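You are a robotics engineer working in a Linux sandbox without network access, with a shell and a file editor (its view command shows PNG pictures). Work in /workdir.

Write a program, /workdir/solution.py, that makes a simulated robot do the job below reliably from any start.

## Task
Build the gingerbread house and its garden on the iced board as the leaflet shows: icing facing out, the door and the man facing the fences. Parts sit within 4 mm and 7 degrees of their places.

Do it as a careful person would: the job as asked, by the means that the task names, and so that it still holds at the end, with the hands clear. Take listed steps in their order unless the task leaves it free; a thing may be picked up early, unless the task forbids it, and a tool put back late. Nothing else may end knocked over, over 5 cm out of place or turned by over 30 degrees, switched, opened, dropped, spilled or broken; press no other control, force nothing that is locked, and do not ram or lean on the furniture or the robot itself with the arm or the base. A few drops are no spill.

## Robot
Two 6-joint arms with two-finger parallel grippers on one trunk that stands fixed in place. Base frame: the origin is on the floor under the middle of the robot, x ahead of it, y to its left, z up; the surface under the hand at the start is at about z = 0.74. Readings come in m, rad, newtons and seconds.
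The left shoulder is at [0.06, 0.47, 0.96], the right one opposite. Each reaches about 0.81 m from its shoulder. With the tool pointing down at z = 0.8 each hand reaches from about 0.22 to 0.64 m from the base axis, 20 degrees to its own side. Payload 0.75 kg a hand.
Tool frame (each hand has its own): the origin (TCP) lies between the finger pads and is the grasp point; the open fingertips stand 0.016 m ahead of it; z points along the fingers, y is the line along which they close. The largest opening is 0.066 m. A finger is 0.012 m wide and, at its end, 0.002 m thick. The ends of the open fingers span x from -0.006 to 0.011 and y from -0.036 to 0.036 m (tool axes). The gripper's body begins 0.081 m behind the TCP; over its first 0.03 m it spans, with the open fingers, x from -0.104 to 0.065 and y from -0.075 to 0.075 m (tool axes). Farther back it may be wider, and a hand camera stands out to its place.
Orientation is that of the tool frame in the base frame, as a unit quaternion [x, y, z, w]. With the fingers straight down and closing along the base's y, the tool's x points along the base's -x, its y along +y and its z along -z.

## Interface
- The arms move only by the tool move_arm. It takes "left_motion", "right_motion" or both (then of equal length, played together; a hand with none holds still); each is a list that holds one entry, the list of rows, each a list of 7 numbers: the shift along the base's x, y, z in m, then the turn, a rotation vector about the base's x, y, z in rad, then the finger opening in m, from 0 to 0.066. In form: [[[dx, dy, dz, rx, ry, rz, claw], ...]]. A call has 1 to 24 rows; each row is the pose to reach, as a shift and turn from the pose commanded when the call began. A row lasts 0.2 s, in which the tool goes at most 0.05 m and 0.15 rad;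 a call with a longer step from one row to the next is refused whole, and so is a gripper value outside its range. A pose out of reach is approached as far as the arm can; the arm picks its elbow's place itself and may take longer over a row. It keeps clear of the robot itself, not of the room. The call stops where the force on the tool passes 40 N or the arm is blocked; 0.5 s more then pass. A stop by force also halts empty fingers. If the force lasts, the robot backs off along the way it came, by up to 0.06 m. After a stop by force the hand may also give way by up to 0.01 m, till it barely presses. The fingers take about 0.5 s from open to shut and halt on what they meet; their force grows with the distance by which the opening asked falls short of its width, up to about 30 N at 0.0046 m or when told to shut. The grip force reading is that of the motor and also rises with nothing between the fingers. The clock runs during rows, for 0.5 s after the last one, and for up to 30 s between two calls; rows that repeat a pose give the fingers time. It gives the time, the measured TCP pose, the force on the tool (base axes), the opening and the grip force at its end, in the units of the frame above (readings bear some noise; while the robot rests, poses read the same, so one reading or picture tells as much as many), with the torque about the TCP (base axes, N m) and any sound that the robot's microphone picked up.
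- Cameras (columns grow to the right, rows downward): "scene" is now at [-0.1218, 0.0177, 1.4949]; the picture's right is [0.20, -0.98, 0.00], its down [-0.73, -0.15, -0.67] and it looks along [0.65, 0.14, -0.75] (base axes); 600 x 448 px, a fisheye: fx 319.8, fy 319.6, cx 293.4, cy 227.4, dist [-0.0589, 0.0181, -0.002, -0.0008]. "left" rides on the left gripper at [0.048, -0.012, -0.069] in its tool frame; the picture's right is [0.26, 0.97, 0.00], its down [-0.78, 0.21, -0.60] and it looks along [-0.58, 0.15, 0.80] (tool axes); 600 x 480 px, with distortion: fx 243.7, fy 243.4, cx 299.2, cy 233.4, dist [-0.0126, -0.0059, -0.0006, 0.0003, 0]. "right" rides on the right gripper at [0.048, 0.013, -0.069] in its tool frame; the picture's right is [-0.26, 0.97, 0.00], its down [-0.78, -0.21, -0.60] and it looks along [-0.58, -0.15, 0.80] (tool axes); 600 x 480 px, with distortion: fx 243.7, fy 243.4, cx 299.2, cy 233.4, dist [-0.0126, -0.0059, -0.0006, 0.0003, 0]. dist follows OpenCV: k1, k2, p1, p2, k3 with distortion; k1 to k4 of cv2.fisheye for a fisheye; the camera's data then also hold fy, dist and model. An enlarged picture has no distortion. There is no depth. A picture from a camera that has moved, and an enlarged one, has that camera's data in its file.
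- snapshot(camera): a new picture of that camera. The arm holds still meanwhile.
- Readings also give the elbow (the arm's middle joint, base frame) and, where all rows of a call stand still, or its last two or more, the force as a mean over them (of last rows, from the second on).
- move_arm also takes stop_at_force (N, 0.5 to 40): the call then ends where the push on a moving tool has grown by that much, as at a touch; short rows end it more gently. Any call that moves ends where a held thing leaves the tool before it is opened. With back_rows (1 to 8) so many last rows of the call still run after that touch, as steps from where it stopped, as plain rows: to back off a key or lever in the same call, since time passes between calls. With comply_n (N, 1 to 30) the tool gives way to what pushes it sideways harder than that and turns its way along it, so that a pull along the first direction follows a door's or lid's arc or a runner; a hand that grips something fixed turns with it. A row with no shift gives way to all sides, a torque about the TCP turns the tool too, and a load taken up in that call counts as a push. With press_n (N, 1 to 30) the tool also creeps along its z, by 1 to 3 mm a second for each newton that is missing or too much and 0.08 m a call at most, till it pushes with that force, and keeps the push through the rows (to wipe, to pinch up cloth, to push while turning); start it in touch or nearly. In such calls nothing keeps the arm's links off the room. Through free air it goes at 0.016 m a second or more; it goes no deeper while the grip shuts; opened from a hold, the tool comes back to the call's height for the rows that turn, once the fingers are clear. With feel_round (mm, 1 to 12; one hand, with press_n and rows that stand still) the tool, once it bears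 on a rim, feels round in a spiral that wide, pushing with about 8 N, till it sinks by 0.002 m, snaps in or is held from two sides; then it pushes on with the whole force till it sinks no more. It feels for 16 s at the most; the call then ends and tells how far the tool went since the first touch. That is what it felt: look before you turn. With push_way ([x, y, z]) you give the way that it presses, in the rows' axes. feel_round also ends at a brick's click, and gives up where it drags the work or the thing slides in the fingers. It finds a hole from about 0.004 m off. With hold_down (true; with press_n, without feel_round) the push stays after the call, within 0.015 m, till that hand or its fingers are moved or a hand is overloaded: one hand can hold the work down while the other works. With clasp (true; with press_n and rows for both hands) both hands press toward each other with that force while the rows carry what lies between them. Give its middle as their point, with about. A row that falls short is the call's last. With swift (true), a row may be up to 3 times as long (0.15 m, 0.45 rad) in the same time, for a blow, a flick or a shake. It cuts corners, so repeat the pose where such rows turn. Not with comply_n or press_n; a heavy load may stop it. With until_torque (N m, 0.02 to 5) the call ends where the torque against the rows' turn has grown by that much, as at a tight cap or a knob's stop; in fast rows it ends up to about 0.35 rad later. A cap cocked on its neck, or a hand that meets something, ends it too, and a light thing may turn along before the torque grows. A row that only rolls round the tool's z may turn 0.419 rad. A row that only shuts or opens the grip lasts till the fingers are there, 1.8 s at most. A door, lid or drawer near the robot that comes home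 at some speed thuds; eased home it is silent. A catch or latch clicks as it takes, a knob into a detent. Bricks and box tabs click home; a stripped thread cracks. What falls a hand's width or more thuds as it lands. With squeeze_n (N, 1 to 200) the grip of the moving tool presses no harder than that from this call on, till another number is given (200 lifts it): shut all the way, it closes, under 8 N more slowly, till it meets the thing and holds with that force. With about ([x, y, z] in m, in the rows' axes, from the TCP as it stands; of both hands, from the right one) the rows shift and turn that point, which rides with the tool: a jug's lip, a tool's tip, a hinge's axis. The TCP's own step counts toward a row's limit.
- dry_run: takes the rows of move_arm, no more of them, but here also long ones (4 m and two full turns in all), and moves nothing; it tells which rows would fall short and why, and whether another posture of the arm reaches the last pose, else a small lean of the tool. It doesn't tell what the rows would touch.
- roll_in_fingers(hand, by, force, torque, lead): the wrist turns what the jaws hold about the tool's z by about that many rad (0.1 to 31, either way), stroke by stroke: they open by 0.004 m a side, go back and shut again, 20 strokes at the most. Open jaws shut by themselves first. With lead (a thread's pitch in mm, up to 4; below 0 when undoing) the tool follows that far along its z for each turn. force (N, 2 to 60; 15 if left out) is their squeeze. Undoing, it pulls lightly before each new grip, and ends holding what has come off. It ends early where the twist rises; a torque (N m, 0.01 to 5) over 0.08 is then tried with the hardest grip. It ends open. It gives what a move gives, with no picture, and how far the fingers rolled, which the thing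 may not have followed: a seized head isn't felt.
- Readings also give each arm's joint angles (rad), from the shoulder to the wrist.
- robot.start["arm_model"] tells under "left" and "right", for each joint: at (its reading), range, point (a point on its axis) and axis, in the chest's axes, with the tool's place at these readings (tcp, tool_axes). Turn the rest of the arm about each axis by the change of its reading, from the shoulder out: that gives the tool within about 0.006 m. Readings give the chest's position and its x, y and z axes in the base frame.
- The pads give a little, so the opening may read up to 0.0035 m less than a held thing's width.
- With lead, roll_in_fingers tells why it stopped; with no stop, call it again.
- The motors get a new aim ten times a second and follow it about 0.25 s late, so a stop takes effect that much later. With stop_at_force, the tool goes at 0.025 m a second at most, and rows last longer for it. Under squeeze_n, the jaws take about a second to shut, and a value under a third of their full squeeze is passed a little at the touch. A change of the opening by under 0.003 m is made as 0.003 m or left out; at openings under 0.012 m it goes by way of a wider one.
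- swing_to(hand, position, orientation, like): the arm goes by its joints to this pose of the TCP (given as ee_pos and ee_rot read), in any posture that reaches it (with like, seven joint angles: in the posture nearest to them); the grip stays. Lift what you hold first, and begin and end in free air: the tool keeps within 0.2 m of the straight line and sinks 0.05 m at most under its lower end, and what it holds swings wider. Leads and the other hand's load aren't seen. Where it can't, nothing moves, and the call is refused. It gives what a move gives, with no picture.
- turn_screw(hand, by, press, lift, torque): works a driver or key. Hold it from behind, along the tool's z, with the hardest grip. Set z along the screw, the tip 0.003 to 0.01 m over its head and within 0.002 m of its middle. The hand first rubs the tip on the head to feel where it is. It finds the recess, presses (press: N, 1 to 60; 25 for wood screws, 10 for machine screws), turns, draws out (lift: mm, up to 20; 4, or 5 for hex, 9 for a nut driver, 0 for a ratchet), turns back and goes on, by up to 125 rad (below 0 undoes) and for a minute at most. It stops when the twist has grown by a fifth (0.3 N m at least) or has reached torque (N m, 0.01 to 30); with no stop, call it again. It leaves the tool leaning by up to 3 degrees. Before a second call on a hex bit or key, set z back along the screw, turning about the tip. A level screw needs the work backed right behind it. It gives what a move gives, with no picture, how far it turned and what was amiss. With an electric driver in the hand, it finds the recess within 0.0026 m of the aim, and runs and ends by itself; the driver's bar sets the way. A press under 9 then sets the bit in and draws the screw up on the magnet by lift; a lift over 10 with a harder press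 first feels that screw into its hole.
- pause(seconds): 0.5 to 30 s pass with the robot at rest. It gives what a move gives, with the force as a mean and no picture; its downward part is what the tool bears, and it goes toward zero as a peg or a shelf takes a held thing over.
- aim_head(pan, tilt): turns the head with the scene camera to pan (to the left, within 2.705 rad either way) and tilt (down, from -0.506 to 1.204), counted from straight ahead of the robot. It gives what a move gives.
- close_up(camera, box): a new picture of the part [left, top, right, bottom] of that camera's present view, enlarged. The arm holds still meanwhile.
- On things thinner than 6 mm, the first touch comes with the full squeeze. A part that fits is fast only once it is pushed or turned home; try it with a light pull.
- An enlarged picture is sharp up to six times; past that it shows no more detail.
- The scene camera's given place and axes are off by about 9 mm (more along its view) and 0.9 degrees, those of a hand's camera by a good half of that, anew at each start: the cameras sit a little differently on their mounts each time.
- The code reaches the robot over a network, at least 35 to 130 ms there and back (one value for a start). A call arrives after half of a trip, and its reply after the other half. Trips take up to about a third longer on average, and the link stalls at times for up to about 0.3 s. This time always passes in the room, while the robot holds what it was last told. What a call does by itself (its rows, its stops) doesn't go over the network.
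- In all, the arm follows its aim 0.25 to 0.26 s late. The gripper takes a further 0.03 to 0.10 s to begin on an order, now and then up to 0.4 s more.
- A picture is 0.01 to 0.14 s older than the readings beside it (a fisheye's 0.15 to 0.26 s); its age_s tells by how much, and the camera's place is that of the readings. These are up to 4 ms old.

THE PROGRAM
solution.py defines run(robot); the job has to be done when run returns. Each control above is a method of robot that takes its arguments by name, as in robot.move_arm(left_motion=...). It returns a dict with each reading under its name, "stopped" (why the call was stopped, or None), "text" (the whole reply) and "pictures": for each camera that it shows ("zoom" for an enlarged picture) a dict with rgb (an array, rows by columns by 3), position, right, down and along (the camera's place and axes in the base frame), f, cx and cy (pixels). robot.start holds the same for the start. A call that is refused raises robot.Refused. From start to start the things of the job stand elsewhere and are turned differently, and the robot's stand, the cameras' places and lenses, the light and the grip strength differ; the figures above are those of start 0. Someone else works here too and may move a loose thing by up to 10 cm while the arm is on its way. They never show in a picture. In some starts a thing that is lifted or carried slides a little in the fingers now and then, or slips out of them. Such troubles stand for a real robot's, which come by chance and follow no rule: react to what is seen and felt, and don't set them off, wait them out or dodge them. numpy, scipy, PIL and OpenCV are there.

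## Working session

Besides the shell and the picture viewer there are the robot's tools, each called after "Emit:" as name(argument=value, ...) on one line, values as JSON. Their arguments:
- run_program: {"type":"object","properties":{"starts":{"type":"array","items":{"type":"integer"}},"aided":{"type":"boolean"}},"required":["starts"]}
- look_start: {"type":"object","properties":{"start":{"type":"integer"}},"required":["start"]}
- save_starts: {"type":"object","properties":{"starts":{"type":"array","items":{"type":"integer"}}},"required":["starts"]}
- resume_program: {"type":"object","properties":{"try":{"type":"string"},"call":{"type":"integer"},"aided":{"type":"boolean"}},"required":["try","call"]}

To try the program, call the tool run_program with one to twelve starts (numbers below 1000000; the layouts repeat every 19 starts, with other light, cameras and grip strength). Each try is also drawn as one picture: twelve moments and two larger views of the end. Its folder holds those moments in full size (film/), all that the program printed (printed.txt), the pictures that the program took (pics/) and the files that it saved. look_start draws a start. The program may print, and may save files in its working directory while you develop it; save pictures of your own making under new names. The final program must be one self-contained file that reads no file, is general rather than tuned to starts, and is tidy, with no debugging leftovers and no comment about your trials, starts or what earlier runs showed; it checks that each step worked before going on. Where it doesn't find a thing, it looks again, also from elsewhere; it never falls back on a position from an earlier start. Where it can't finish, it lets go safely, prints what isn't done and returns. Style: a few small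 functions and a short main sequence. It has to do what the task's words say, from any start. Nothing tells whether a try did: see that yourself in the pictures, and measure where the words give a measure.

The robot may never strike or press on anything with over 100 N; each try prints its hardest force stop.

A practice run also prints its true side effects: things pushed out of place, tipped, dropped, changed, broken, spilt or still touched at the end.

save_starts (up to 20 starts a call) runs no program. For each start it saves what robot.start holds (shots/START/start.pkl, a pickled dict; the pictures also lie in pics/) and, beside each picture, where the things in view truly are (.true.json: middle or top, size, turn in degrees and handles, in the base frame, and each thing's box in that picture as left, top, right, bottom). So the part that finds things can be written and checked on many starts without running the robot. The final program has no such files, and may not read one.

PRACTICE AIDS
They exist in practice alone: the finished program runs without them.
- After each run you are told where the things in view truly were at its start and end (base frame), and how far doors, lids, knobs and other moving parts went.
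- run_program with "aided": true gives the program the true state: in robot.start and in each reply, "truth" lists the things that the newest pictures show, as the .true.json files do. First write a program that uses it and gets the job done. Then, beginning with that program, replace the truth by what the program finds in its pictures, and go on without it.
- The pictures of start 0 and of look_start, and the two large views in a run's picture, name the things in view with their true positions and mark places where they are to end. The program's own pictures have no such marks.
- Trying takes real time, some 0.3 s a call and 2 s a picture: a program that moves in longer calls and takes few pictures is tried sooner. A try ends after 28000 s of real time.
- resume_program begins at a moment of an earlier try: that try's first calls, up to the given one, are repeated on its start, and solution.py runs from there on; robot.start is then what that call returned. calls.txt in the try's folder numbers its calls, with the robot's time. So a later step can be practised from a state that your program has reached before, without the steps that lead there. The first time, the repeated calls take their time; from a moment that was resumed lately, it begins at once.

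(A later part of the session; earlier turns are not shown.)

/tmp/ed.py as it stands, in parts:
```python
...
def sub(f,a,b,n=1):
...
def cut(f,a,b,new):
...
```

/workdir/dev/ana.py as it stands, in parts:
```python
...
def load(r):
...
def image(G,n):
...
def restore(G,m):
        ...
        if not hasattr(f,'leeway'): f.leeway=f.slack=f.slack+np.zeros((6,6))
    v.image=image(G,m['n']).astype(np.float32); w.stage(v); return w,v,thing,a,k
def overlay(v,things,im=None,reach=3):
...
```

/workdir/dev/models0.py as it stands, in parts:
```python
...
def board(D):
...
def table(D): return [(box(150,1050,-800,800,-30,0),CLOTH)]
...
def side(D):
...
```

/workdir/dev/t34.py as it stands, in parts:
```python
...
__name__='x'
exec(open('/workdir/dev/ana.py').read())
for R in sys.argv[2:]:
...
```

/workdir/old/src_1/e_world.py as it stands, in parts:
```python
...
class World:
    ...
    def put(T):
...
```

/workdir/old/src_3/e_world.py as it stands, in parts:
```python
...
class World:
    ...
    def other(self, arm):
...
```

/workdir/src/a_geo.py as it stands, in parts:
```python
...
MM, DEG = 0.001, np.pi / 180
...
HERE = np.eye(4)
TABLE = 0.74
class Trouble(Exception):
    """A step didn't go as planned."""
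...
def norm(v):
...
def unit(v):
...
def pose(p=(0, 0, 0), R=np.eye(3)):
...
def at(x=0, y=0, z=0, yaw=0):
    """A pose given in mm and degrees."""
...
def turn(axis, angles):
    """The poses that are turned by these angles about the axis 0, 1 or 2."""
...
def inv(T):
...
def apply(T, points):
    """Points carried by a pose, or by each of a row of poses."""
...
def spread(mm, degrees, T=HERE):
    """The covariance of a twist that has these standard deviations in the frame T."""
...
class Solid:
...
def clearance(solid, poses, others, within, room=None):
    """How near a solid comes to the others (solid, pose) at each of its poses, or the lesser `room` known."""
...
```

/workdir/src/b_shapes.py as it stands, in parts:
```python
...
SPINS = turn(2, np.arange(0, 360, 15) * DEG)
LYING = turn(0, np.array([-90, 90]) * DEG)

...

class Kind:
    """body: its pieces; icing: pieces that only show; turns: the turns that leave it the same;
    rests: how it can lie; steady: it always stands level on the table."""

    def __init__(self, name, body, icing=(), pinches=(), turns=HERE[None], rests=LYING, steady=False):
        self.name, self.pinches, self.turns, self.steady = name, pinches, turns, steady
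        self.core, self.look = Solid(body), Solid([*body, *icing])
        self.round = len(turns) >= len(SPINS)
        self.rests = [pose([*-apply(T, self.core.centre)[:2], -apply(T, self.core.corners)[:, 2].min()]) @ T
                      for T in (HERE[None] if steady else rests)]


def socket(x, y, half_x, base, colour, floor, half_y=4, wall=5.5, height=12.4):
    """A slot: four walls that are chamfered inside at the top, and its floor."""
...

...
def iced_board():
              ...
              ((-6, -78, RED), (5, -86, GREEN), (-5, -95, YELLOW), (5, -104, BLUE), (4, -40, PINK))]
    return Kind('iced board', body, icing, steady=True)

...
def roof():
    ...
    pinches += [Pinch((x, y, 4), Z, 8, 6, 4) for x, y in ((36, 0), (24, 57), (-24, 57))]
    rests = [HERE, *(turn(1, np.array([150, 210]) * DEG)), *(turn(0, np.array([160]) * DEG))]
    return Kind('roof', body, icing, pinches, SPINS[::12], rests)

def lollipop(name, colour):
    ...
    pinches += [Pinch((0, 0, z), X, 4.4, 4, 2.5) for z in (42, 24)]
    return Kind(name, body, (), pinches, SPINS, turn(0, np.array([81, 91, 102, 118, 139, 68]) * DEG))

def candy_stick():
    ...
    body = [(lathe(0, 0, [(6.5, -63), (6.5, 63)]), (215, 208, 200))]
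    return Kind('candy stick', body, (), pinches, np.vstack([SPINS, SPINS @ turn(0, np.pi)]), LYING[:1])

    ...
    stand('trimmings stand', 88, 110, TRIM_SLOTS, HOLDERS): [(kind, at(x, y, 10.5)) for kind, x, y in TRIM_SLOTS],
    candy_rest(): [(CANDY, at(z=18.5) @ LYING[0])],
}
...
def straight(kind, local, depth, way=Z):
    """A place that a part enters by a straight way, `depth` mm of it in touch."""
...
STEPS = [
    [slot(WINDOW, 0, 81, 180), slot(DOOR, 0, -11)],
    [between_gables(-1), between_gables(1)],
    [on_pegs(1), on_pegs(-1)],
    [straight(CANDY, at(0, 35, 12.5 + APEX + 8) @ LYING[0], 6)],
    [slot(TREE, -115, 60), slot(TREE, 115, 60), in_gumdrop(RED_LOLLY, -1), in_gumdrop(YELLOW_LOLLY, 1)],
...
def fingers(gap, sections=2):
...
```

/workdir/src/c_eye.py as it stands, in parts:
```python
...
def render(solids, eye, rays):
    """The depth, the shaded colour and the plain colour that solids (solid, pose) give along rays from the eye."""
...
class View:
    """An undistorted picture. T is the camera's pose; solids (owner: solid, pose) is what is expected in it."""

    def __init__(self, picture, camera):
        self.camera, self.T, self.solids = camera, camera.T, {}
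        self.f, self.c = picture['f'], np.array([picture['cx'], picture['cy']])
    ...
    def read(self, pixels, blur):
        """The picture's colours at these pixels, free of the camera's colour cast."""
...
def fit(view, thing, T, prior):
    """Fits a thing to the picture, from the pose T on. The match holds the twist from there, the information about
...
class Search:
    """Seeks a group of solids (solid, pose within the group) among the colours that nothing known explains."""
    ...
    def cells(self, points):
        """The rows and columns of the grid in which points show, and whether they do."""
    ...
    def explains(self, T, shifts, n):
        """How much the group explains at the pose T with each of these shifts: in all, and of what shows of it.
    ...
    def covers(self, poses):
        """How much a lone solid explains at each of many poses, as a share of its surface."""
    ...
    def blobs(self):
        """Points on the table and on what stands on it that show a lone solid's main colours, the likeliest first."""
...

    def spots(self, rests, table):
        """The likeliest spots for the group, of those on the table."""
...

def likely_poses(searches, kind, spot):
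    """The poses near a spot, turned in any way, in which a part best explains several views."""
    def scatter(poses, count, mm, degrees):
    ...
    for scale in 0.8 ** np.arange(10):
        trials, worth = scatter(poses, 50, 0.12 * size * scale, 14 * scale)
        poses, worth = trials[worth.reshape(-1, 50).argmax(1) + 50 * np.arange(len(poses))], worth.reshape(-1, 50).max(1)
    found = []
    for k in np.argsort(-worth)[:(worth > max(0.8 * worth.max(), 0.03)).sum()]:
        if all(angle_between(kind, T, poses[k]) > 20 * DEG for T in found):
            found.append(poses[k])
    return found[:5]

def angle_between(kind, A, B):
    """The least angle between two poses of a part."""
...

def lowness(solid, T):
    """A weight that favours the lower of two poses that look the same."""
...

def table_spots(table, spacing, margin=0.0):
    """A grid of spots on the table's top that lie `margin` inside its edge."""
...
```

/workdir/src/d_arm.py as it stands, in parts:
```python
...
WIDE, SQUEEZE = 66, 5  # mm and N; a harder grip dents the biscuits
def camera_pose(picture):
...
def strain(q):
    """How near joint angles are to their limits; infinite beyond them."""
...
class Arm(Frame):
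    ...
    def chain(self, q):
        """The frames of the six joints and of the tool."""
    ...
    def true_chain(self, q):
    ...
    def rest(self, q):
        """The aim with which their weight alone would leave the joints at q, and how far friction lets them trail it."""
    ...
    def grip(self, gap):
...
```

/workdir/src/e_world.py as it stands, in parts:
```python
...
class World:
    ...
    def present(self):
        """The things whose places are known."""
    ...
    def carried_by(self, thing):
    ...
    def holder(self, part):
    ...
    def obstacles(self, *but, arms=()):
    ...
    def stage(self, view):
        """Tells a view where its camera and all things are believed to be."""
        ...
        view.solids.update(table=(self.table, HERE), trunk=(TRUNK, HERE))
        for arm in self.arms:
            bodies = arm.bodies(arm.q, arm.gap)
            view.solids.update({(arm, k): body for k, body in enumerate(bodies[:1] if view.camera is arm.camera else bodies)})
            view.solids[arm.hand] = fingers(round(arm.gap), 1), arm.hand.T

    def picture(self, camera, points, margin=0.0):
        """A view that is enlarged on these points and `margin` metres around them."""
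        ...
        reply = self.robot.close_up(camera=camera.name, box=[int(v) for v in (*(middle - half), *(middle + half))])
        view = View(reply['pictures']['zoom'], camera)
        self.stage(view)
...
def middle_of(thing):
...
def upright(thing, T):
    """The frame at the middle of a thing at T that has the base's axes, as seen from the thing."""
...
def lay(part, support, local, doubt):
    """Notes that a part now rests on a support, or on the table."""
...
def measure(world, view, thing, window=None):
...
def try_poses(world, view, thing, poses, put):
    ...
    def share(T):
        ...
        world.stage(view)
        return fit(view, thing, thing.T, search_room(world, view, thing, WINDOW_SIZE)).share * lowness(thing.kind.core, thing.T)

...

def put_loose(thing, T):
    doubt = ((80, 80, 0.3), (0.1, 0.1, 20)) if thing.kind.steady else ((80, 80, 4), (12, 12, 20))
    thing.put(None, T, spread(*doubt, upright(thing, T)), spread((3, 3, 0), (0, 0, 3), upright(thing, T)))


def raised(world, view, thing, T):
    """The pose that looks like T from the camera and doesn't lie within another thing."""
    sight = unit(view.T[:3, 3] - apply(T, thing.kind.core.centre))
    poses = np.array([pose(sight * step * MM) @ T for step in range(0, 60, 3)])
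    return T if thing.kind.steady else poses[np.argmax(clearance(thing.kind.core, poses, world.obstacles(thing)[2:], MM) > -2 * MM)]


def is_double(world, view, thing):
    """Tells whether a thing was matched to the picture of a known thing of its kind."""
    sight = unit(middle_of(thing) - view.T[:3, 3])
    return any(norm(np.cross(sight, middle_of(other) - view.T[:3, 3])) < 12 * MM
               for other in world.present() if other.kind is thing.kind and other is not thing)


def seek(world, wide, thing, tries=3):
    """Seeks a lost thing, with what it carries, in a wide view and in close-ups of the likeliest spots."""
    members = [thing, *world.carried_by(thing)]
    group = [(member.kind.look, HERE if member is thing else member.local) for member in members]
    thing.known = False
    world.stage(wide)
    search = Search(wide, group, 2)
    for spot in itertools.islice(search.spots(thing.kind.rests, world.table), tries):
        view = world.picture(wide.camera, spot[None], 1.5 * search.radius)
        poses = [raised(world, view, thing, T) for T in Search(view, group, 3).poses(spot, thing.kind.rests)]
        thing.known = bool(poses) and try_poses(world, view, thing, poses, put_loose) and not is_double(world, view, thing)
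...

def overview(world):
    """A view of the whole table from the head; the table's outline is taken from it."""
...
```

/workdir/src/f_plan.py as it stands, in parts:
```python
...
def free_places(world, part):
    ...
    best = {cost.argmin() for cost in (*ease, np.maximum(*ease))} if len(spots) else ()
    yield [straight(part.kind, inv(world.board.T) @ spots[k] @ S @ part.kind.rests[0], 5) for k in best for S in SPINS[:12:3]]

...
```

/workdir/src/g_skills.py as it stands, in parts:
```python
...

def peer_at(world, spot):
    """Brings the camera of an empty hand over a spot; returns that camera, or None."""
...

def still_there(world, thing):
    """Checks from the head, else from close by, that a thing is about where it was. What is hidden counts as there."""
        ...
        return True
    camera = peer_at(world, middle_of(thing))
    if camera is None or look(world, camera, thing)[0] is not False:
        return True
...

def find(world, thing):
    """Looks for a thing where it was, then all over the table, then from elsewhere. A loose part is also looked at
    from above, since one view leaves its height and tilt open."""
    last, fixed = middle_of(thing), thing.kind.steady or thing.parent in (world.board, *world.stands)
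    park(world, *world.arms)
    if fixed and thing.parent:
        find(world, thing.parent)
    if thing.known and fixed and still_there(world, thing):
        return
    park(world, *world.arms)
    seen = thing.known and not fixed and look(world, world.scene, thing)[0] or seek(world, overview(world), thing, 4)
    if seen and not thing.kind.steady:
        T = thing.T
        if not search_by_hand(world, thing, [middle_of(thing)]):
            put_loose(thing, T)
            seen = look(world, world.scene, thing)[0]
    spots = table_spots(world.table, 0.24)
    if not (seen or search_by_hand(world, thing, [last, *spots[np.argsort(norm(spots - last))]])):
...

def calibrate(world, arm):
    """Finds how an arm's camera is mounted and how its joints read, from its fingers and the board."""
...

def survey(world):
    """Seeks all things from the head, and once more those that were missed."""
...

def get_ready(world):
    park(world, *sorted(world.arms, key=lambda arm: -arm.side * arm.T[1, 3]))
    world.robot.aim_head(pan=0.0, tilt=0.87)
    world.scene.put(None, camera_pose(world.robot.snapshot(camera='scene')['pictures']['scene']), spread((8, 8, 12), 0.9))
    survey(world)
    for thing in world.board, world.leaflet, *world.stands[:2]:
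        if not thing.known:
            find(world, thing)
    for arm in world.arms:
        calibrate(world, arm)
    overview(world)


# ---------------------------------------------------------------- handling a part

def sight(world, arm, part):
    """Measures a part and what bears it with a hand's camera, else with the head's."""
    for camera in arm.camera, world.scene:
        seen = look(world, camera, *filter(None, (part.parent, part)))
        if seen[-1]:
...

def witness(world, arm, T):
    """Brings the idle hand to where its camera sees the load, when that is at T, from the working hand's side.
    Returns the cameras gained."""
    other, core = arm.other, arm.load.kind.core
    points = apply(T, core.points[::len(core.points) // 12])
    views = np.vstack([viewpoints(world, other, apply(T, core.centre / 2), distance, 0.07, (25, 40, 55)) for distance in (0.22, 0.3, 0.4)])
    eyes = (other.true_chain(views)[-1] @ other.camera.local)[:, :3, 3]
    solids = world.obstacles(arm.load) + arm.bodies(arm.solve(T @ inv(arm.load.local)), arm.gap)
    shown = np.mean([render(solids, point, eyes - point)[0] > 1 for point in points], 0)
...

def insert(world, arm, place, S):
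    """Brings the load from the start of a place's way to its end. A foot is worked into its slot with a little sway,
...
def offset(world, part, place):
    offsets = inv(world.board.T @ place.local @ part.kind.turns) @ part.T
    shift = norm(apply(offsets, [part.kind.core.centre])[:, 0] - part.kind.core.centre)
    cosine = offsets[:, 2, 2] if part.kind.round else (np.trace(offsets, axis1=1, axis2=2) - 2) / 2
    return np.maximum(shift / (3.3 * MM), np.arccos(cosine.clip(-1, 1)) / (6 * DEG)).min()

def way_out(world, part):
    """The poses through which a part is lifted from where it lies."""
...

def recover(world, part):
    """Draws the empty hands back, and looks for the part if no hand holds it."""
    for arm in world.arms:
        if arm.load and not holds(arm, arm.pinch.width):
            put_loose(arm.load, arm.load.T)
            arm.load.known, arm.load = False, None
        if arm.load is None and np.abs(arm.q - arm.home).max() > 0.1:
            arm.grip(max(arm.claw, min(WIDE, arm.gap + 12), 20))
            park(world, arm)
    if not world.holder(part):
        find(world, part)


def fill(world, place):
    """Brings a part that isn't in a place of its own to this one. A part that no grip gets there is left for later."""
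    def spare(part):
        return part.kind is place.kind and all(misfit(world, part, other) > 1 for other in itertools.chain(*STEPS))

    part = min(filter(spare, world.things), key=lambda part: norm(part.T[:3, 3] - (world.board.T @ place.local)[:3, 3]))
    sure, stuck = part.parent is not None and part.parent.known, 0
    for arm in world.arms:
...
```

```bash
cd /workdir; cat > /tmp/e5.py <<'E'
exec(open('/tmp/ed.py').read())
# --- shapes: rests are only for laying a part down
cut('b_shapes.py','class Kind:','def socket(','''class Kind:
    """body: its pieces; icing: pieces that only show; turns: the turns that leave it the same; rests: how a part
    can be laid down. A thing without pinches is steady: it always stands level on the table."""

    def __init__(self, name, body, icing=(), pinches=(), turns=HERE[None], rests=(LYING, HERE)):
        self.name, self.pinches, self.turns, self.steady = name, pinches, turns, not pinches
        self.core, self.look = Solid(body), Solid([*body, *icing])
        self.round = len(turns) >= len(SPINS)
        self.rests = [pose([*-apply(T, self.core.centre)[:2], -apply(T, self.core.corners)[:, 2].min()]) @ T for T in rests]


''')
sub('b_shapes.py',", steady=True","",0)
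sub('b_shapes.py',"LYING = turn(0, np.array([-90, 90]) * DEG)","LYING = turn(0, -90 * DEG)")
sub('b_shapes.py',"LYING[0]","LYING",0)
sub('b_shapes.py',"LYING[:1])","[LYING])")
sub('b_shapes.py',"    rests = [HERE, *(turn(1, np.array([150, 210]) * DEG)), *(turn(0, np.array([160]) * DEG))]\n","")
sub('b_shapes.py',"SPINS[::12], rests)","SPINS[::12], [HERE])")
sub('b_shapes.py',"turn(0, np.array([81, 91, 102, 118, 139, 68]) * DEG))","[turn(0, 81 * DEG)])")
sub('f_plan.py',"""    yield [straight(part.kind, inv(world.board.T) @ spots[k] @ S @ part.kind.rests[0], 5) for k in best for S in SPINS[:12:3]]""",
"""    for rest in part.kind.rests:
        yield [straight(part.kind, inv(world.board.T) @ spots[k] @ S @ rest, 5) for k in best for S in SPINS[:12:3]]""")
# --- search
cut('c_eye.py',"    def spots(self, rests, table):","def likely_poses(",'''    def spots(self, table):
        """The likeliest spots on the table for a group that stands level."""
        spots = table_spots(table, self.radius / 6)
        v, u, shown = self.cells(spots + 10 * MM * Z)
        blur = 0.4 * self.radius * self.view.f / norm(spots.mean(0) - self.view.T[:3, 3]) / self.step
        hints = [cv2.GaussianBlur(gain.clip(0.2), (0, 0), blur)[v, u] * shown for gain in self.gains.transpose(2, 0, 1)]
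        spots = spots[np.unique([np.argsort(-hint)[:500] for hint in hints])]
        middle = spots.mean(0)
        gain = np.max([self.explains(pose(middle) @ S, spots - middle, 26)[0] for S in SPINS], 0)
        while gain.max() > 2:
            yield (spot := spots[gain.argmax()])
            gain[norm(spots - spot) < 0.8 * self.radius] = 0

    def poses(self, spot):
        """The likeliest poses near a spot for a group that stands level."""
        def best(poses, reach, n):
            shifts = np.stack(np.meshgrid(*[np.linspace(-reach, reach, n) * self.radius] * 2, [0]), -1).reshape(-1, 3)
            found = [(T, *self.explains(T, shifts, 40)) for T in poses]
            return sorted(((gain[k], share[k], pose(shifts[k]) @ T) for T, gain, share in found for k in [gain.argmax()]),
                          key=lambda item: -item[0])

        fine = [best(T @ turn(2, np.arange(-9, 10, 3) * DEG), 0.12, 9)[0] for *_, T in best(pose(spot) @ SPINS, 0.6, 13)[:5]]
        fine.sort(key=lambda item: -item[0])
        return [T for gain, share, T in fine[:3] if gain > 0.8 * fine[0][0] and share > 0.22]


''')
cut('c_eye.py',"def lowness(","def table_spots(","")
sub('c_eye.py',"""        trials, worth = scatter(poses, 50, 0.12 * size * scale, 14 * scale)
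        poses, worth = trials[worth.reshape(-1, 50).argmax(1) + 50 * np.arange(len(poses))], worth.reshape(-1, 50).max(1)
    found = []
    for k in np.argsort(-worth)[:(worth > max(0.8 * worth.max(), 0.03)).sum()]:
        if all(angle_between(kind, T, poses[k]) > 20 * DEG for T in found):
            found.append(poses[k])
""","""        poses[-3:] = [poses[0] @ middle @ turn(axis, np.pi) @ inv(middle) for axis in range(3)]
        trials, worth = scatter(poses, 50, 0.12 * size * scale, 14 * scale)
        best = worth.reshape(-1, 50).argmax(1) + 50 * np.arange(len(poses))
        poses, worth = trials[best[np.argsort(-worth[best])]], np.sort(worth[best])[::-1]
    found = []
    for T in poses[worth > max(0.8 * worth[0], 0.04)]:
        if all(angle_between(kind, T, other) > 20 * DEG for other in found):
            found.append(T)
""")
sub('c_eye.py',"""    def __init__(self, picture, camera):
        self.camera, self.T, self.solids = camera, camera.T, {}""","""    def __init__(self, picture, camera, arms):
        self.camera, self.T, self.solids = camera, camera.T, {}
        self.postures = [(arm, arm.q, arm.gap) for arm in arms]""")
sub('e_world.py',"View(reply['pictures']['zoom'], camera)","View(reply['pictures']['zoom'], camera, self.arms)")
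sub('e_world.py',"""        for arm in self.arms:
            bodies = arm.bodies(arm.q, arm.gap)
""","""        for arm, q, gap in view.postures:
            bodies = arm.bodies(q, gap)
""")
sub('e_world.py',"fingers(round(arm.gap), 1), arm.hand.T","fingers(round(gap), 1), bodies[0][1]")
sub('e_world.py',".share * lowness(thing.kind.core, thing.T)",".share")
cut('e_world.py',"def put_loose(","def overview(",'''def put_loose(thing, T):
    doubt = ((80, 80, 0.3), (0.1, 0.1, 20)) if thing.kind.steady else (6, 8)
    thing.put(None, T, spread(*doubt, upright(thing, T)), spread((3, 3, 0), (0, 0, 3), upright(thing, T)))


def seek(world, wide, thing, tries=3):
    """Seeks a steady thing, with what it carries, in a wide view and in close-ups of the likeliest spots."""
    group = [(thing.kind.look, HERE), *((part.kind.look, part.local) for part in world.carried_by(thing))]
    thing.known = False
    world.stage(wide)
    search = Search(wide, group, 2)
    for spot in itertools.islice(search.spots(world.table), tries):
        view = world.picture(wide.camera, spot[None], 1.5 * search.radius)
        poses = Search(view, group, 3).poses(spot)
        thing.known = bool(poses) and try_poses(world, view, thing, poses, put_loose)
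        if thing.known:
            return True
    return False


def support_for(views, part, T):
    """How much of its edges' length speaks for a part's being at T."""
    for view in views:
        view.solids[part] = part.kind.look, T
    matches = [fit(view, part, T, spread(4, 6, upright(part, T))) for view in views]
    return sum((match.share - 0.6) * match.length for match in matches)


''')
cut('g_skills.py',"def peer_at(","def still_there(",'''def take_view(world, arm, points, merit, but=None):
    """Brings a hand's camera to where it sees most of these points, from a direction of high merit. Tells whether it did."""
    spot = points.mean(0)
    views = np.vstack([viewpoints(world, arm, spot, distance, 0.06, (25, 42, 60, 78)) for distance in (0.23, 0.31, 0.42)])
    eyes = (arm.true_chain(views)[-1] @ arm.camera.local)[:, :3, 3]
    solids = world.obstacles(but, arms=[arm.other])
    shown = np.mean([render(solids, point, eyes - point)[0] > 1 for point in points], 0)
    worth = shown * merit(unit(eyes - spot)) - 0.5 * norm(eyes - spot) - 0.05 * strain(views)
    arm.claw = WIDE
    return (shown > 0.2).any() and attempt(travel, world, arm, views[worth.argmax()])


def peer_at(world, spot, earlier=(), but=None):
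    """Brings the camera of an empty hand over a spot, seeing it otherwise than the earlier views; returns that camera, or None."""
    def merit(sights):
        return np.min([norm(np.cross(sights, unit(view.T[:3, 3] - spot))) for view in earlier] or [0], 0) + sights[:, 2]

    for arm in sorted(world.arms, key=lambda arm: norm(arm.shoulder[:3, 3] - spot)):
        if arm.load is None:
            park(world, arm.other)
            if take_view(world, arm, spot + apply(SPINS[::4], [(0.02, 0, 0.005)])[:, 0], merit, but):
                return arm.camera


def wide_views(world, spot):
    """Views of the table: from the head, from above a spot, and from above all the rest."""
    park(world, *world.arms)
    yield overview(world)
    spots = table_spots(world.table, 0.24)
    for spot in np.array([(*spot[:2], TABLE), *spots[np.argsort(norm(spots - spot))]]) + 0.02 * Z:
        if camera := peer_at(world, spot):
            yield world.picture(camera, spot[None], 0.25)


def locate(world, part, spot):
    """Finds how a part lies near a spot, from the head and from close by. Tells whether it is there."""
    park(world, *world.arms)
    searches, camera, poses = [], world.scene, []
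    while camera and len(searches) < 4:
        searches.append(Search(world.picture(camera, spot[None], 1.8 * part.kind.core.radius), [(part.kind.look, HERE)], 3))
        if len(searches) > 1:
            poses = likely_poses(searches, part.kind, spot)
            if not poses or sum(search.covers(poses[0][None])[0] > 0.07 for search in searches) > 1:
                break
            spot = apply(poses[0], part.kind.core.centre)
        camera = peer_at(world, spot, [search.view for search in searches])
    views = [search.view for search in searches]
    support, T = max([(0, None), *((support_for(views, part, T), T) for T in poses)], key=lambda item: item[0])
    if support > 0:
        put_loose(part, T)
        part.known = any([measure(world, view, part) for view in (views[-1], views[0])])
    return part.known


def rest_on_things(world, part):
    """Lifts a part that was found out of what it lies on. In or near a place, it goes with the board."""
    if any(place.kind is part.kind and offset(world, part, place) < 3 for place in itertools.chain(*STEPS)):
        lay(part, world.board, inv(world.board.T) @ part.T, 1)
    else:
        poses = np.array([at(z=rise) @ part.T for rise in range(6)])
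        part.local = poses[clearance(part.kind.core, poses, world.obstacles(part), MM).clip(max=0.5 * MM).argmax()]


''')
sub('g_skills.py',"camera = peer_at(world, middle_of(thing))\n    if camera is None","camera = peer_at(world, middle_of(thing), but=thing)\n    if camera is None")
cut('g_skills.py',"def find(world, thing):","def calibrate(",'''def find(world, thing):
    """Looks for a thing where it was, then all over the table, then from elsewhere."""
    park(world, *world.arms)
    fixed = thing.kind.steady or thing.parent in (world.board, *world.stands) and attempt(find, world, thing.parent)
    if thing.known and fixed and still_there(world, thing):
        return
    thing.known = False
    for view in wide_views(world, middle_of(thing)):
        if thing.kind.steady:
            if seek(world, view, thing):
                return
        elif any(locate(world, thing, spot) for spot in itertools.islice(Search(view, [(thing.kind.look, HERE)], 2).blobs(), 3)):
            return rest_on_things(world, thing)
    raise Trouble(f'can\\'t find the {thing.kind.name}')


''')
cut('g_skills.py',"def survey(world):","# ---------------------------------------------------------------- handling",'''def get_ready(world):
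    """Seeks the steady things from the head, gets to know both arms, and then finds the loose parts."""
    park(world, *sorted(world.arms, key=lambda arm: -arm.side * arm.T[1, 3]))
    world.robot.aim_head(pan=0.0, tilt=0.87)
    world.scene.put(None, camera_pose(world.robot.snapshot(camera='scene')['pictures']['scene']), spread((8, 8, 12), 0.9))
    wide = overview(world)
    for tries, thing in itertools.product((3, 5), (world.leaflet, world.board, *world.stands)):
        if not thing.known:
            seek(world, wide, thing, tries)
    for thing in world.board, world.leaflet, *world.stands[:2]:
        if not thing.known:
            find(world, thing)
    for arm in world.arms:
        calibrate(world, arm)
    for part in world.loose:
        attempt(find, world, part)


''')
cut('g_skills.py',"def witness(world, arm, T):","def insert(",'''def witness(world, arm, T):
    """Brings the idle hand's camera to watch the load, when that is at T, from the working hand's side. Returns the cameras gained."""
    points = apply(T, arm.load.kind.core.points[::len(arm.load.kind.core.points) // 12])
    done = take_view(world, arm.other, points, lambda sights: 0.3 + np.abs(sights @ arm.hand.T[:3, 1]).clip(max=0.7), arm.load)
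    return [arm.other.camera] if done else []


''')
cut('g_skills.py',"    cosine = offsets[:, 2, 2] if","def way_out(","""    return max(shift.min() / (3.3 * MM), angle_between(part.kind, world.board.T @ place.local, part.T) / (6 * DEG))


""")
sub('g_skills.py',"""    offsets = inv(world.board.T @ place.local @ part.kind.turns) @ part.T
    shift = norm(apply(offsets, [part.kind.core.centre])[:, 0] - part.kind.core.centre)
    return max(shift.min() / (3.3 * MM), angle_between(part.kind, world.board.T @ place.local, part.T) / (6 * DEG))""",
"""    seat = world.board.T @ place.local
    return max(norm(apply(seat, part.kind.core.centre) - middle_of(part)) / (3.3 * MM), angle_between(part.kind, seat, part.T) / (6 * DEG))""")
sub('g_skills.py',"sure, stuck = part.parent is not None and part.parent.known, 0","sure, stuck = part in world.present(), 0")
cut('g_skills.py',"def recover(world, part):","def fill(",'''def recover(world, part):
    """Draws the empty hands back, and looks for the part if no hand holds it. If it fell, it may have hit others."""
    fell = False
    for arm in world.arms:
        if arm.load and not holds(arm, arm.pinch.width):
            put_loose(arm.load, arm.load.T)
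            arm.load.known, arm.load, fell = False, None, True
    for arm in world.arms:
        if arm.load is None and np.abs(arm.q - arm.home).max() > 0.1:
            arm.grip(max(arm.claw, min(WIDE, arm.gap + 12), 20))
            park(world, arm)
    if not world.holder(part):
        find(world, part)
    if fell:
        inspect(world)


''')
E
python /tmp/e5.py
python - <<'E'
s=open('/workdir/dev/ana.py').read()
s=s.replace("    v.image=image(G,m['n']).astype(np.float32); w.stage(v)","    if not hasattr(v,'postures'): v.postures=[(a_,a_.q,a_.gap) for a_ in w.arms]; w.arms[1].other,w.arms[0].other=w.arms\n    v.image=image(G,m['n']).astype(np.float32); w.stage(v)")
open('/workdir/dev/ana.py','w').write(s)
E
export OMP_NUM_THREADS=1; (timeout 550 python dev/mock.py 0 1 2 3 4 5 6 7 8 > /tmp/o1 2>&1 & timeout 550 python dev/mock.py 9 10 11 12 13 14 15 16 17 18 > /tmp/o2 2>&1; wait); cat /tmp/o1 /tmp/o2 | sed 's/pick:/p/g; s/put_:/>/g; s/hand:/H/g; s/(z[-0-9.]*)//g'
```

```text
== layout 0 unknown: []
WINDOW pl(0,104,w8) Hl(-42,28,w8) >r0 DOOR G pl(0,104,w8) >l0 SIDE W pl(10,56,w8) >l16 the left arm can't reach
SIDE W pl(-31,55,w8) Hl(21,56,w8) >r0 {route 4 0s} ROOF pl(0,20,w22) >lYARD {route 4 1s} pr(0,20,w22) >r0 {route 4 0s} ROOF pl(0,20,w22) >l0 CANDY  pr(0,0,w13) >r0 TREE pr(0,64,w8) Hr(-10,25,w8) >l0 TREE pr(0,47,w8) >r0 RED LO NOGRIP[5s] no grip gets the red lollipop to its place
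NOGRIP[5s] no grip gets the red lollipop to its place
YELLOW pr(0,63,w24) >r0 MAN pr(0,58,w21) >r0 FENCE pr(7,27,w8) >r0 FENCE pr(-7,27,w8) >r0   time 25 s, sim 732 s, looks 247
== layout 1 unknown: []
WINDOW pl(26,78,w8) Hl(-26,78,w8) >r0 DOOR G pl(0,78,w8) >l0 SIDE W pl(-10,56,w8) >l11 SIDE W pl(-31,55,w8) Hl(10,56,w8) >r6 ROOF pl(0,20,w22) >lYARD pr(0,20,w22) >r0 {route 4 0s} ROOF pl(0,20,w22) >l0 CANDY  pr(0,0,w13) >r0 TREE pr(0,64,w8) Hr(-10,25,w8) >l0 TREE pr(0,47,w8) >r0 RED LO pr(0,63,w24) >r0 YELLOW pr(0,63,w24) >r0 MAN pr(0,58,w21) >r0 FENCE pr(-7,27,w8) >r0 FENCE pr(-7,27,w8) >r0   time 15 s, sim 736 s, looks 264
== layout 2 unknown: []
WINDOW pl(-42,54,w8) Hl(0,78,w8) >r0 DOOR G pl(0,104,w8) >l0 SIDE W pr(-21,56,w8) >r16 SIDE W pr(-21,56,w8) >r11 {route 4 1s} ROOF pl(0,20,w22) Hl(36,4,w8) >r0 ROOF pl(0,20,w22) >l0 CANDY  pr(0,0,w13) >r0 TREE pr(0,64,w8) >r0 TREE pr(0,47,w8) >r0 RED LO pr(0,63,w24) >r0 YELLOW pr(0,63,w24) >r0 MAN pr(0,58,w21) >r0 FENCE pr(-7,27,w8) >r0 FENCE pr(-7,27,w8) >r0   time 13 s, sim 701 s, looks 242
== layout 3 unknown: []
WINDOW pl(0,78,w8) Hl(-26,78,w8) >r0 DOOR G pl(0,78,w8) >l0 SIDE W pl(-10,56,w8) >l11 SIDE W pl(-31,55,w8) Hl(21,56,w8) >r0 ROOF pl(0,20,w22) >lYARD {route 4 0s} pr(0,20,w22) >r0 {route 4 0s} ROOF pl(0,20,w22) >l0 CANDY  pr(0,0,w13) >r0 TREE pr(0,64,w8) Hr(-10,25,w8) >l0 TREE pr(0,47,w8) >r0 RED LO pr(0,63,w24) >r0 {route 3 2s} YELLOW pr(0,24,w4) Hr(0,63,w24) >l0 MAN pr(0,58,w21) >r0 FENCE pr(-7,27,w8) >r0 FENCE pr(-7,27,w8) >r0   time 17 s, sim 778 s, looks 270
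== layout 4 unknown: []
WINDOW pl(26,78,w8) Hl(-26,78,w8) >r0 DOOR G pl(0,78,w8) >l0 SIDE W pl(-10,56,w8) >l0 SIDE W pl(31,28,w8) Hl(10,56,w8) >r11 ROOF pl(0,20,w22) >lYARD {route 4 1s} pr(0,20,w22) >r0 ROOF pl(0,20,w22) >l0 CANDY  pr(0,22,w13) >r0 TREE pr(0,64,w8) Hr(-10,25,w8) >l0 TREE pr(0,47,w8) >r0 RED LO pr(0,24,w4) Hr(0,63,w24) >l0 YELLOW pr(0,24,w4) Hr(0,63,w24) >l0 MAN pr(0,58,w21) >r0 FENCE pr(0,21,w56) >r0 FENCE pr(-7,27,w8) >r0   time 15 s, sim 780 s, looks 276
== layout 5 unknown: []
WINDOW pl(0,78,w8) Hl(-26,78,w8) >r0 DOOR G pl(0,78,w8) >l0 SIDE W pl(-10,56,w8) >l0 SIDE W pl(31,28,w8) Hl(10,56,w8) >r11 ROOF pl(0,20,w22) >l0 ROOF pl(0,20,w22) >l0 CANDY  pr(0,0,w13) Hr(0,45,w13) >l0 TREE pr(0,64,w8) Hr(-10,25,w8) >l0 TREE pr(0,47,w8) >r0 RED LO pr(0,24,w4) Hr(0,63,w24) >l0 YELLOW pr(0,63,w24) >r0 MAN pr(0,58,w21) >r0 FENCE pr(0,21,w56) >r0 FENCE pr(7,27,w8) >r0   time 13 s, sim 758 s, looks 260
== layout 6 unknown: []
WINDOW pl(42,54,w8) >l4 DOOR G pl(0,78,w8) >l0 SIDE W pl(-10,56,w8) >l0 SIDE W pl(31,55,w8) Hl(10,56,w8) >r11 ROOF pl(0,20,w22) >lYARD pr(0,20,w22) >r0 ROOF pl(0,20,w22) >l0 CANDY  pr(0,22,w13) >r0 TREE pr(0,64,w8) Hr(-10,25,w8) >l0 TREE pr(0,47,w8) >r0 RED LO pr(0,24,w4) Hr(0,63,w24) >l0 YELLOW pr(0,63,w24) >r0 MAN pr(0,58,w21) >r0 FENCE pr(0,21,w56) >r0 FENCE pr(-7,27,w8) >r0   time 13 s, sim 752 s, looks 264
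== layout 7 unknown: []
WINDOW pl(0,104,w8) Hl(-42,28,w8) >r0 DOOR G pl(0,78,w8) >l0 SIDE W pl(10,56,w8) >l6 SIDE W pl(31,28,w8) Hl(10,56,w8) >r11 ROOF pl(0,20,w22) >lYARD pr(0,20,w22) >r0 {route 4 0s} ROOF pl(0,20,w22) >l0 CANDY  pr(0,0,w13) >r0 TREE pr(0,64,w8) Hr(-10,25,w8) >l0 TREE pr(0,47,w8) >r0 RED LO pr(0,63,w24) >r0 YELLOW pr(0,63,w24) >r0 MAN pr(0,58,w21) >r0 FENCE pr(0,21,w56) >r0 FENCE pr(7,27,w8) >r0   time 13 s, sim 748 s, looks 264
== layout 8 unknown: []
WINDOW pl(0,78,w8) >l0 DOOR G pl(0,78,w8) >l0 SIDE W pl(0,50,w8) >l0 SIDE W pl(31,55,w8) Hl(10,56,w8) >r0 ROOF pl(0,20,w22) >lYARD pr(0,20,w22) >r0 {route 4 0s} ROOF pl(0,20,w22) >l0 CANDY  pr(0,0,w13) >r0 TREE pr(0,64,w8) Hr(-10,25,w8) >l0 TREE pr(0,47,w8) >r0 RED LO pr(0,63,w24) >r0 YELLOW pr(0,42,w4) Hr(0,63,w24) >l0 MAN pr(0,58,w21) >r0 FENCE pr(0,21,w56) >r0 FENCE pr(7,27,w8) >r0   time 16 s, sim 761 s, looks 264
== layout 9 unknown: []
WINDOW pl(-37,90,w13) Hl(0,78,w8) Hr(0,12,w8) Hl(-26,78,w8) >r4 DOOR G pl(0,104,w8) >l0 SIDE W pl(-10,56,w8) >l16 SIDE W pl(-31,55,w8) Hl(21,56,w8) >r11 ROOF pl(0,20,w22) >lYARD {route 4 1s} pr(0,20,w22) >r0 ROOF pl(0,20,w22) >l0 CANDY  pr(0,0,w13) >r0 TREE pr(0,64,w8) Hr(-10,25,w8) >l0 TREE pr(0,64,w8) >r0 RED LO pr(0,63,w24) >r0 YELLOW pr(0,63,w24) >r0 MAN pr(0,58,w21) >r0 FENCE pr(0,21,w56) >r0 FENCE pr(-7,27,w8) >r0   time 18 s, sim 817 s, looks 276
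== layout 10 unknown: []
WINDOW pl(-42,28,w8) Hl(0,104,w8) >r0 DOOR G pl(0,104,w8) >l0 SIDE W pl(-10,56,w8) >l16 SIDE W pl(-31,55,w8) Hl(10,56,w8) >r0 {route 4 0s} ROOF pl(0,20,w22) >lYARD {route 5 1s} pr(0,20,w22) >r0 ROOF pl(0,20,w22) >l0 CANDY  pr(0,0,w13) >r0 TREE pr(0,64,w8) Hr(-10,25,w8) >l0 TREE pr(0,47,w8) >r0 RED LO pr(0,42,w4) >r0 YELLOW pr(0,63,w24) >r0 MAN pr(0,58,w21) >r0 FENCE pr(-7,27,w8) >r0 FENCE pr(-7,27,w8) >r0   time 17 s, sim 748 s, looks 264
== layout 11 unknown: []
WINDOW pl(26,78,w8) Hl(-26,78,w8) >r0 DOOR G pl(0,78,w8) >l0 SIDE W pl(-10,56,w8) >l0 SIDE W pl(31,28,w8) Hl(10,56,w8) >r11 ROOF pl(0,20,w22) >lYARD pr(0,20,w22) >r0 ROOF pl(0,20,w22) >l0 CANDY  pr(0,22,w13) >r0 TREE pr(0,64,w8) Hr(-10,25,w8) >l0 TREE pr(0,47,w8) >r0 RED LO pr(0,63,w24) >r0 YELLOW pr(0,24,w4) Hr(0,63,w24) >l0 MAN pr(0,58,w21) >r0 FENCE pr(0,21,w56) >r0 FENCE pr(-7,27,w8) >r0   time 15 s, sim 781 s, looks 270
== layout 12 unknown: []
WINDOW pl(-42,54,w8) Hl(0,78,w8) >r0 DOOR G pl(0,78,w8) >l0 SIDE W pl(10,56,w8) >l11 SIDE W pr(-21,56,w8) >r11 {route 4 1s} ROOF pl(0,20,w22) >lYARD pr(0,20,w22) >r0 ROOF pl(0,20,w22) >l0 CANDY  pr(0,0,w13) >r0 TREE pr(0,64,w8) >r0 TREE pr(0,47,w8) >r0 RED LO pr(0,42,w4) Hr(0,63,w24) >l0 YELLOW pr(0,24,w4) Hr(0,63,w24) >l0 MAN pr(0,58,w21) >r0 FENCE pr(7,27,w8) >r0 FENCE pr(-7,27,w8) >r0   time 14 s, sim 742 s, looks 264
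== layout 13 unknown: []
WINDOW pl(26,78,w8) Hl(-26,78,w8) >r0 DOOR G pl(0,78,w8) >l0 SIDE W pl(-10,56,w8) >l0 SIDE W pl(-31,55,w8) Hl(10,56,w8) >r6 ROOF pl(0,20,w22) >lYARD pr(0,20,w22) >r0 {route 4 0s} ROOF pl(0,20,w22) >l0 CANDY  pr(0,0,w13) >r0 TREE pr(0,64,w8) Hr(-10,25,w8) >l0 TREE pr(0,47,w8) >r0 RED LO pr(0,63,w24) >r0 YELLOW pr(0,24,w4) Hr(0,63,w24) >l0 MAN pr(0,58,w21) >r0 FENCE pr(7,27,w8) >r0 FENCE pr(-7,27,w8) >r0   time 15 s, sim 762 s, looks 270
== layout 14 unknown: []
WINDOW pl(-26,78,w8) Hl(0,104,w8) >r0 DOOR G pl(0,104,w8) >l0 SIDE W pl(10,56,w8) >l16 the left arm can't reach
SIDE W pl(-31,55,w8) Hl(10,56,w8) >r0 {route 4 0s} ROOF pl(0,20,w22) >lYARD pr(0,20,w22) >r0 ROOF pl(0,20,w22) >l0 CANDY  pr(0,0,w13) >r0 TREE pr(0,64,w8) Hr(-10,25,w8) >l0 TREE pr(0,47,w8) >r0 RED LO NOGRIP[5s] no grip gets the red lollipop to its place
NOGRIP[5s] no grip gets the red lollipop to its place
YELLOW pr(0,63,w24) >r0 MAN pr(0,58,w21) >r0 FENCE pr(-7,27,w8) >r0 FENCE pr(-7,27,w8) >r0   time 21 s, sim 728 s, looks 247
== layout 15 unknown: []
WINDOW pl(-26,78,w8) Hl(0,104,w8) >r0 DOOR G pl(0,78,w8) >l0 SIDE W pl(-10,56,w8) >l11 SIDE W pl(-31,55,w8) Hl(10,56,w8) >r0 ROOF pl(0,20,w22) >lYARD {route 4 0s} pr(0,20,w22) >r0 ROOF pl(0,20,w22) >l0 CANDY  pr(0,0,w13) >r0 TREE pr(0,64,w8) Hr(-10,25,w8) >l0 TREE pr(0,47,w8) >r0 RED LO pr(0,42,w4) Hr(0,63,w24) >l0 YELLOW pr(0,63,w24) >r0 MAN pr(0,58,w21) >r0 FENCE pr(-7,27,w8) >r0 FENCE pr(-7,27,w8) >r0   time 14 s, sim 759 s, looks 270
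== layout 16 unknown: []
WINDOW pl(0,78,w8) >l0 DOOR G pl(0,78,w8) >l0 SIDE W pl(0,50,w8) >l0 SIDE W pl(31,55,w8) Hl(10,56,w8) >r0 ROOF pl(0,20,w22) >l0 ROOF pl(0,20,w22) >l0 CANDY  pr(0,0,w13) >r0 TREE pr(0,64,w8) Hr(-10,25,w8) >l0 TREE pr(0,47,w8) >r0 RED LO pr(0,42,w4) Hr(0,63,w24) >l0 YELLOW pr(0,42,w4) Hr(0,63,w24) >l0 MAN pr(0,58,w21) >r0 FENCE pr(0,21,w56) >r0 FENCE pr(-7,27,w8) >r0   time 15 s, sim 754 s, looks 254
== layout 17 unknown: []
WINDOW pl(26,78,w8) Hl(-26,78,w8) >r0 DOOR G pl(0,78,w8) >l0 SIDE W pl(-10,56,w8) >l0 SIDE W pl(31,28,w8) Hl(10,56,w8) >r11 ROOF pl(0,20,w22) >lYARD pr(0,20,w22) >r0 ROOF pl(0,20,w22) >l0 CANDY  pr(0,22,w13) >r0 TREE pr(0,64,w8) Hr(-10,25,w8) >l0 TREE pr(0,47,w8) >r0 RED LO pr(0,42,w4) >r0 YELLOW pr(0,63,w24) >r0 MAN pr(0,58,w21) >r0 FENCE pr(0,21,w56) >r0 FENCE pr(-7,27,w8) >r0   time 16 s, sim 758 s, looks 264
== layout 18 unknown: []
WINDOW pl(0,78,w8) >l0 DOOR G pl(0,78,w8) >l0 SIDE W pl(0,50,w8) >l0 SIDE W pl(31,55,w8) Hl(10,56,w8) >r0 ROOF pl(0,20,w22) >lYARD pr(0,20,w22) >r0 {route 4 0s} ROOF pl(0,20,w22) >l0 CANDY  pr(0,0,w13) >r0 TREE pr(0,64,w8) Hr(-10,25,w8) >l0 TREE pr(0,47,w8) >r0 RED LO pr(0,63,w24) >r0 YELLOW pr(0,63,w24) >r0 MAN pr(0,58,w21) ROUTEFAIL [ 0.48  0.61  2.36  2.21  1.23 -2.02] [ 0.68  0.16  2.04 -0.23  0.74  0.8 ] [ 6.62 30.  ] [-0.75 -0.46  1.95 -0.    1.65 -0.75]
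```

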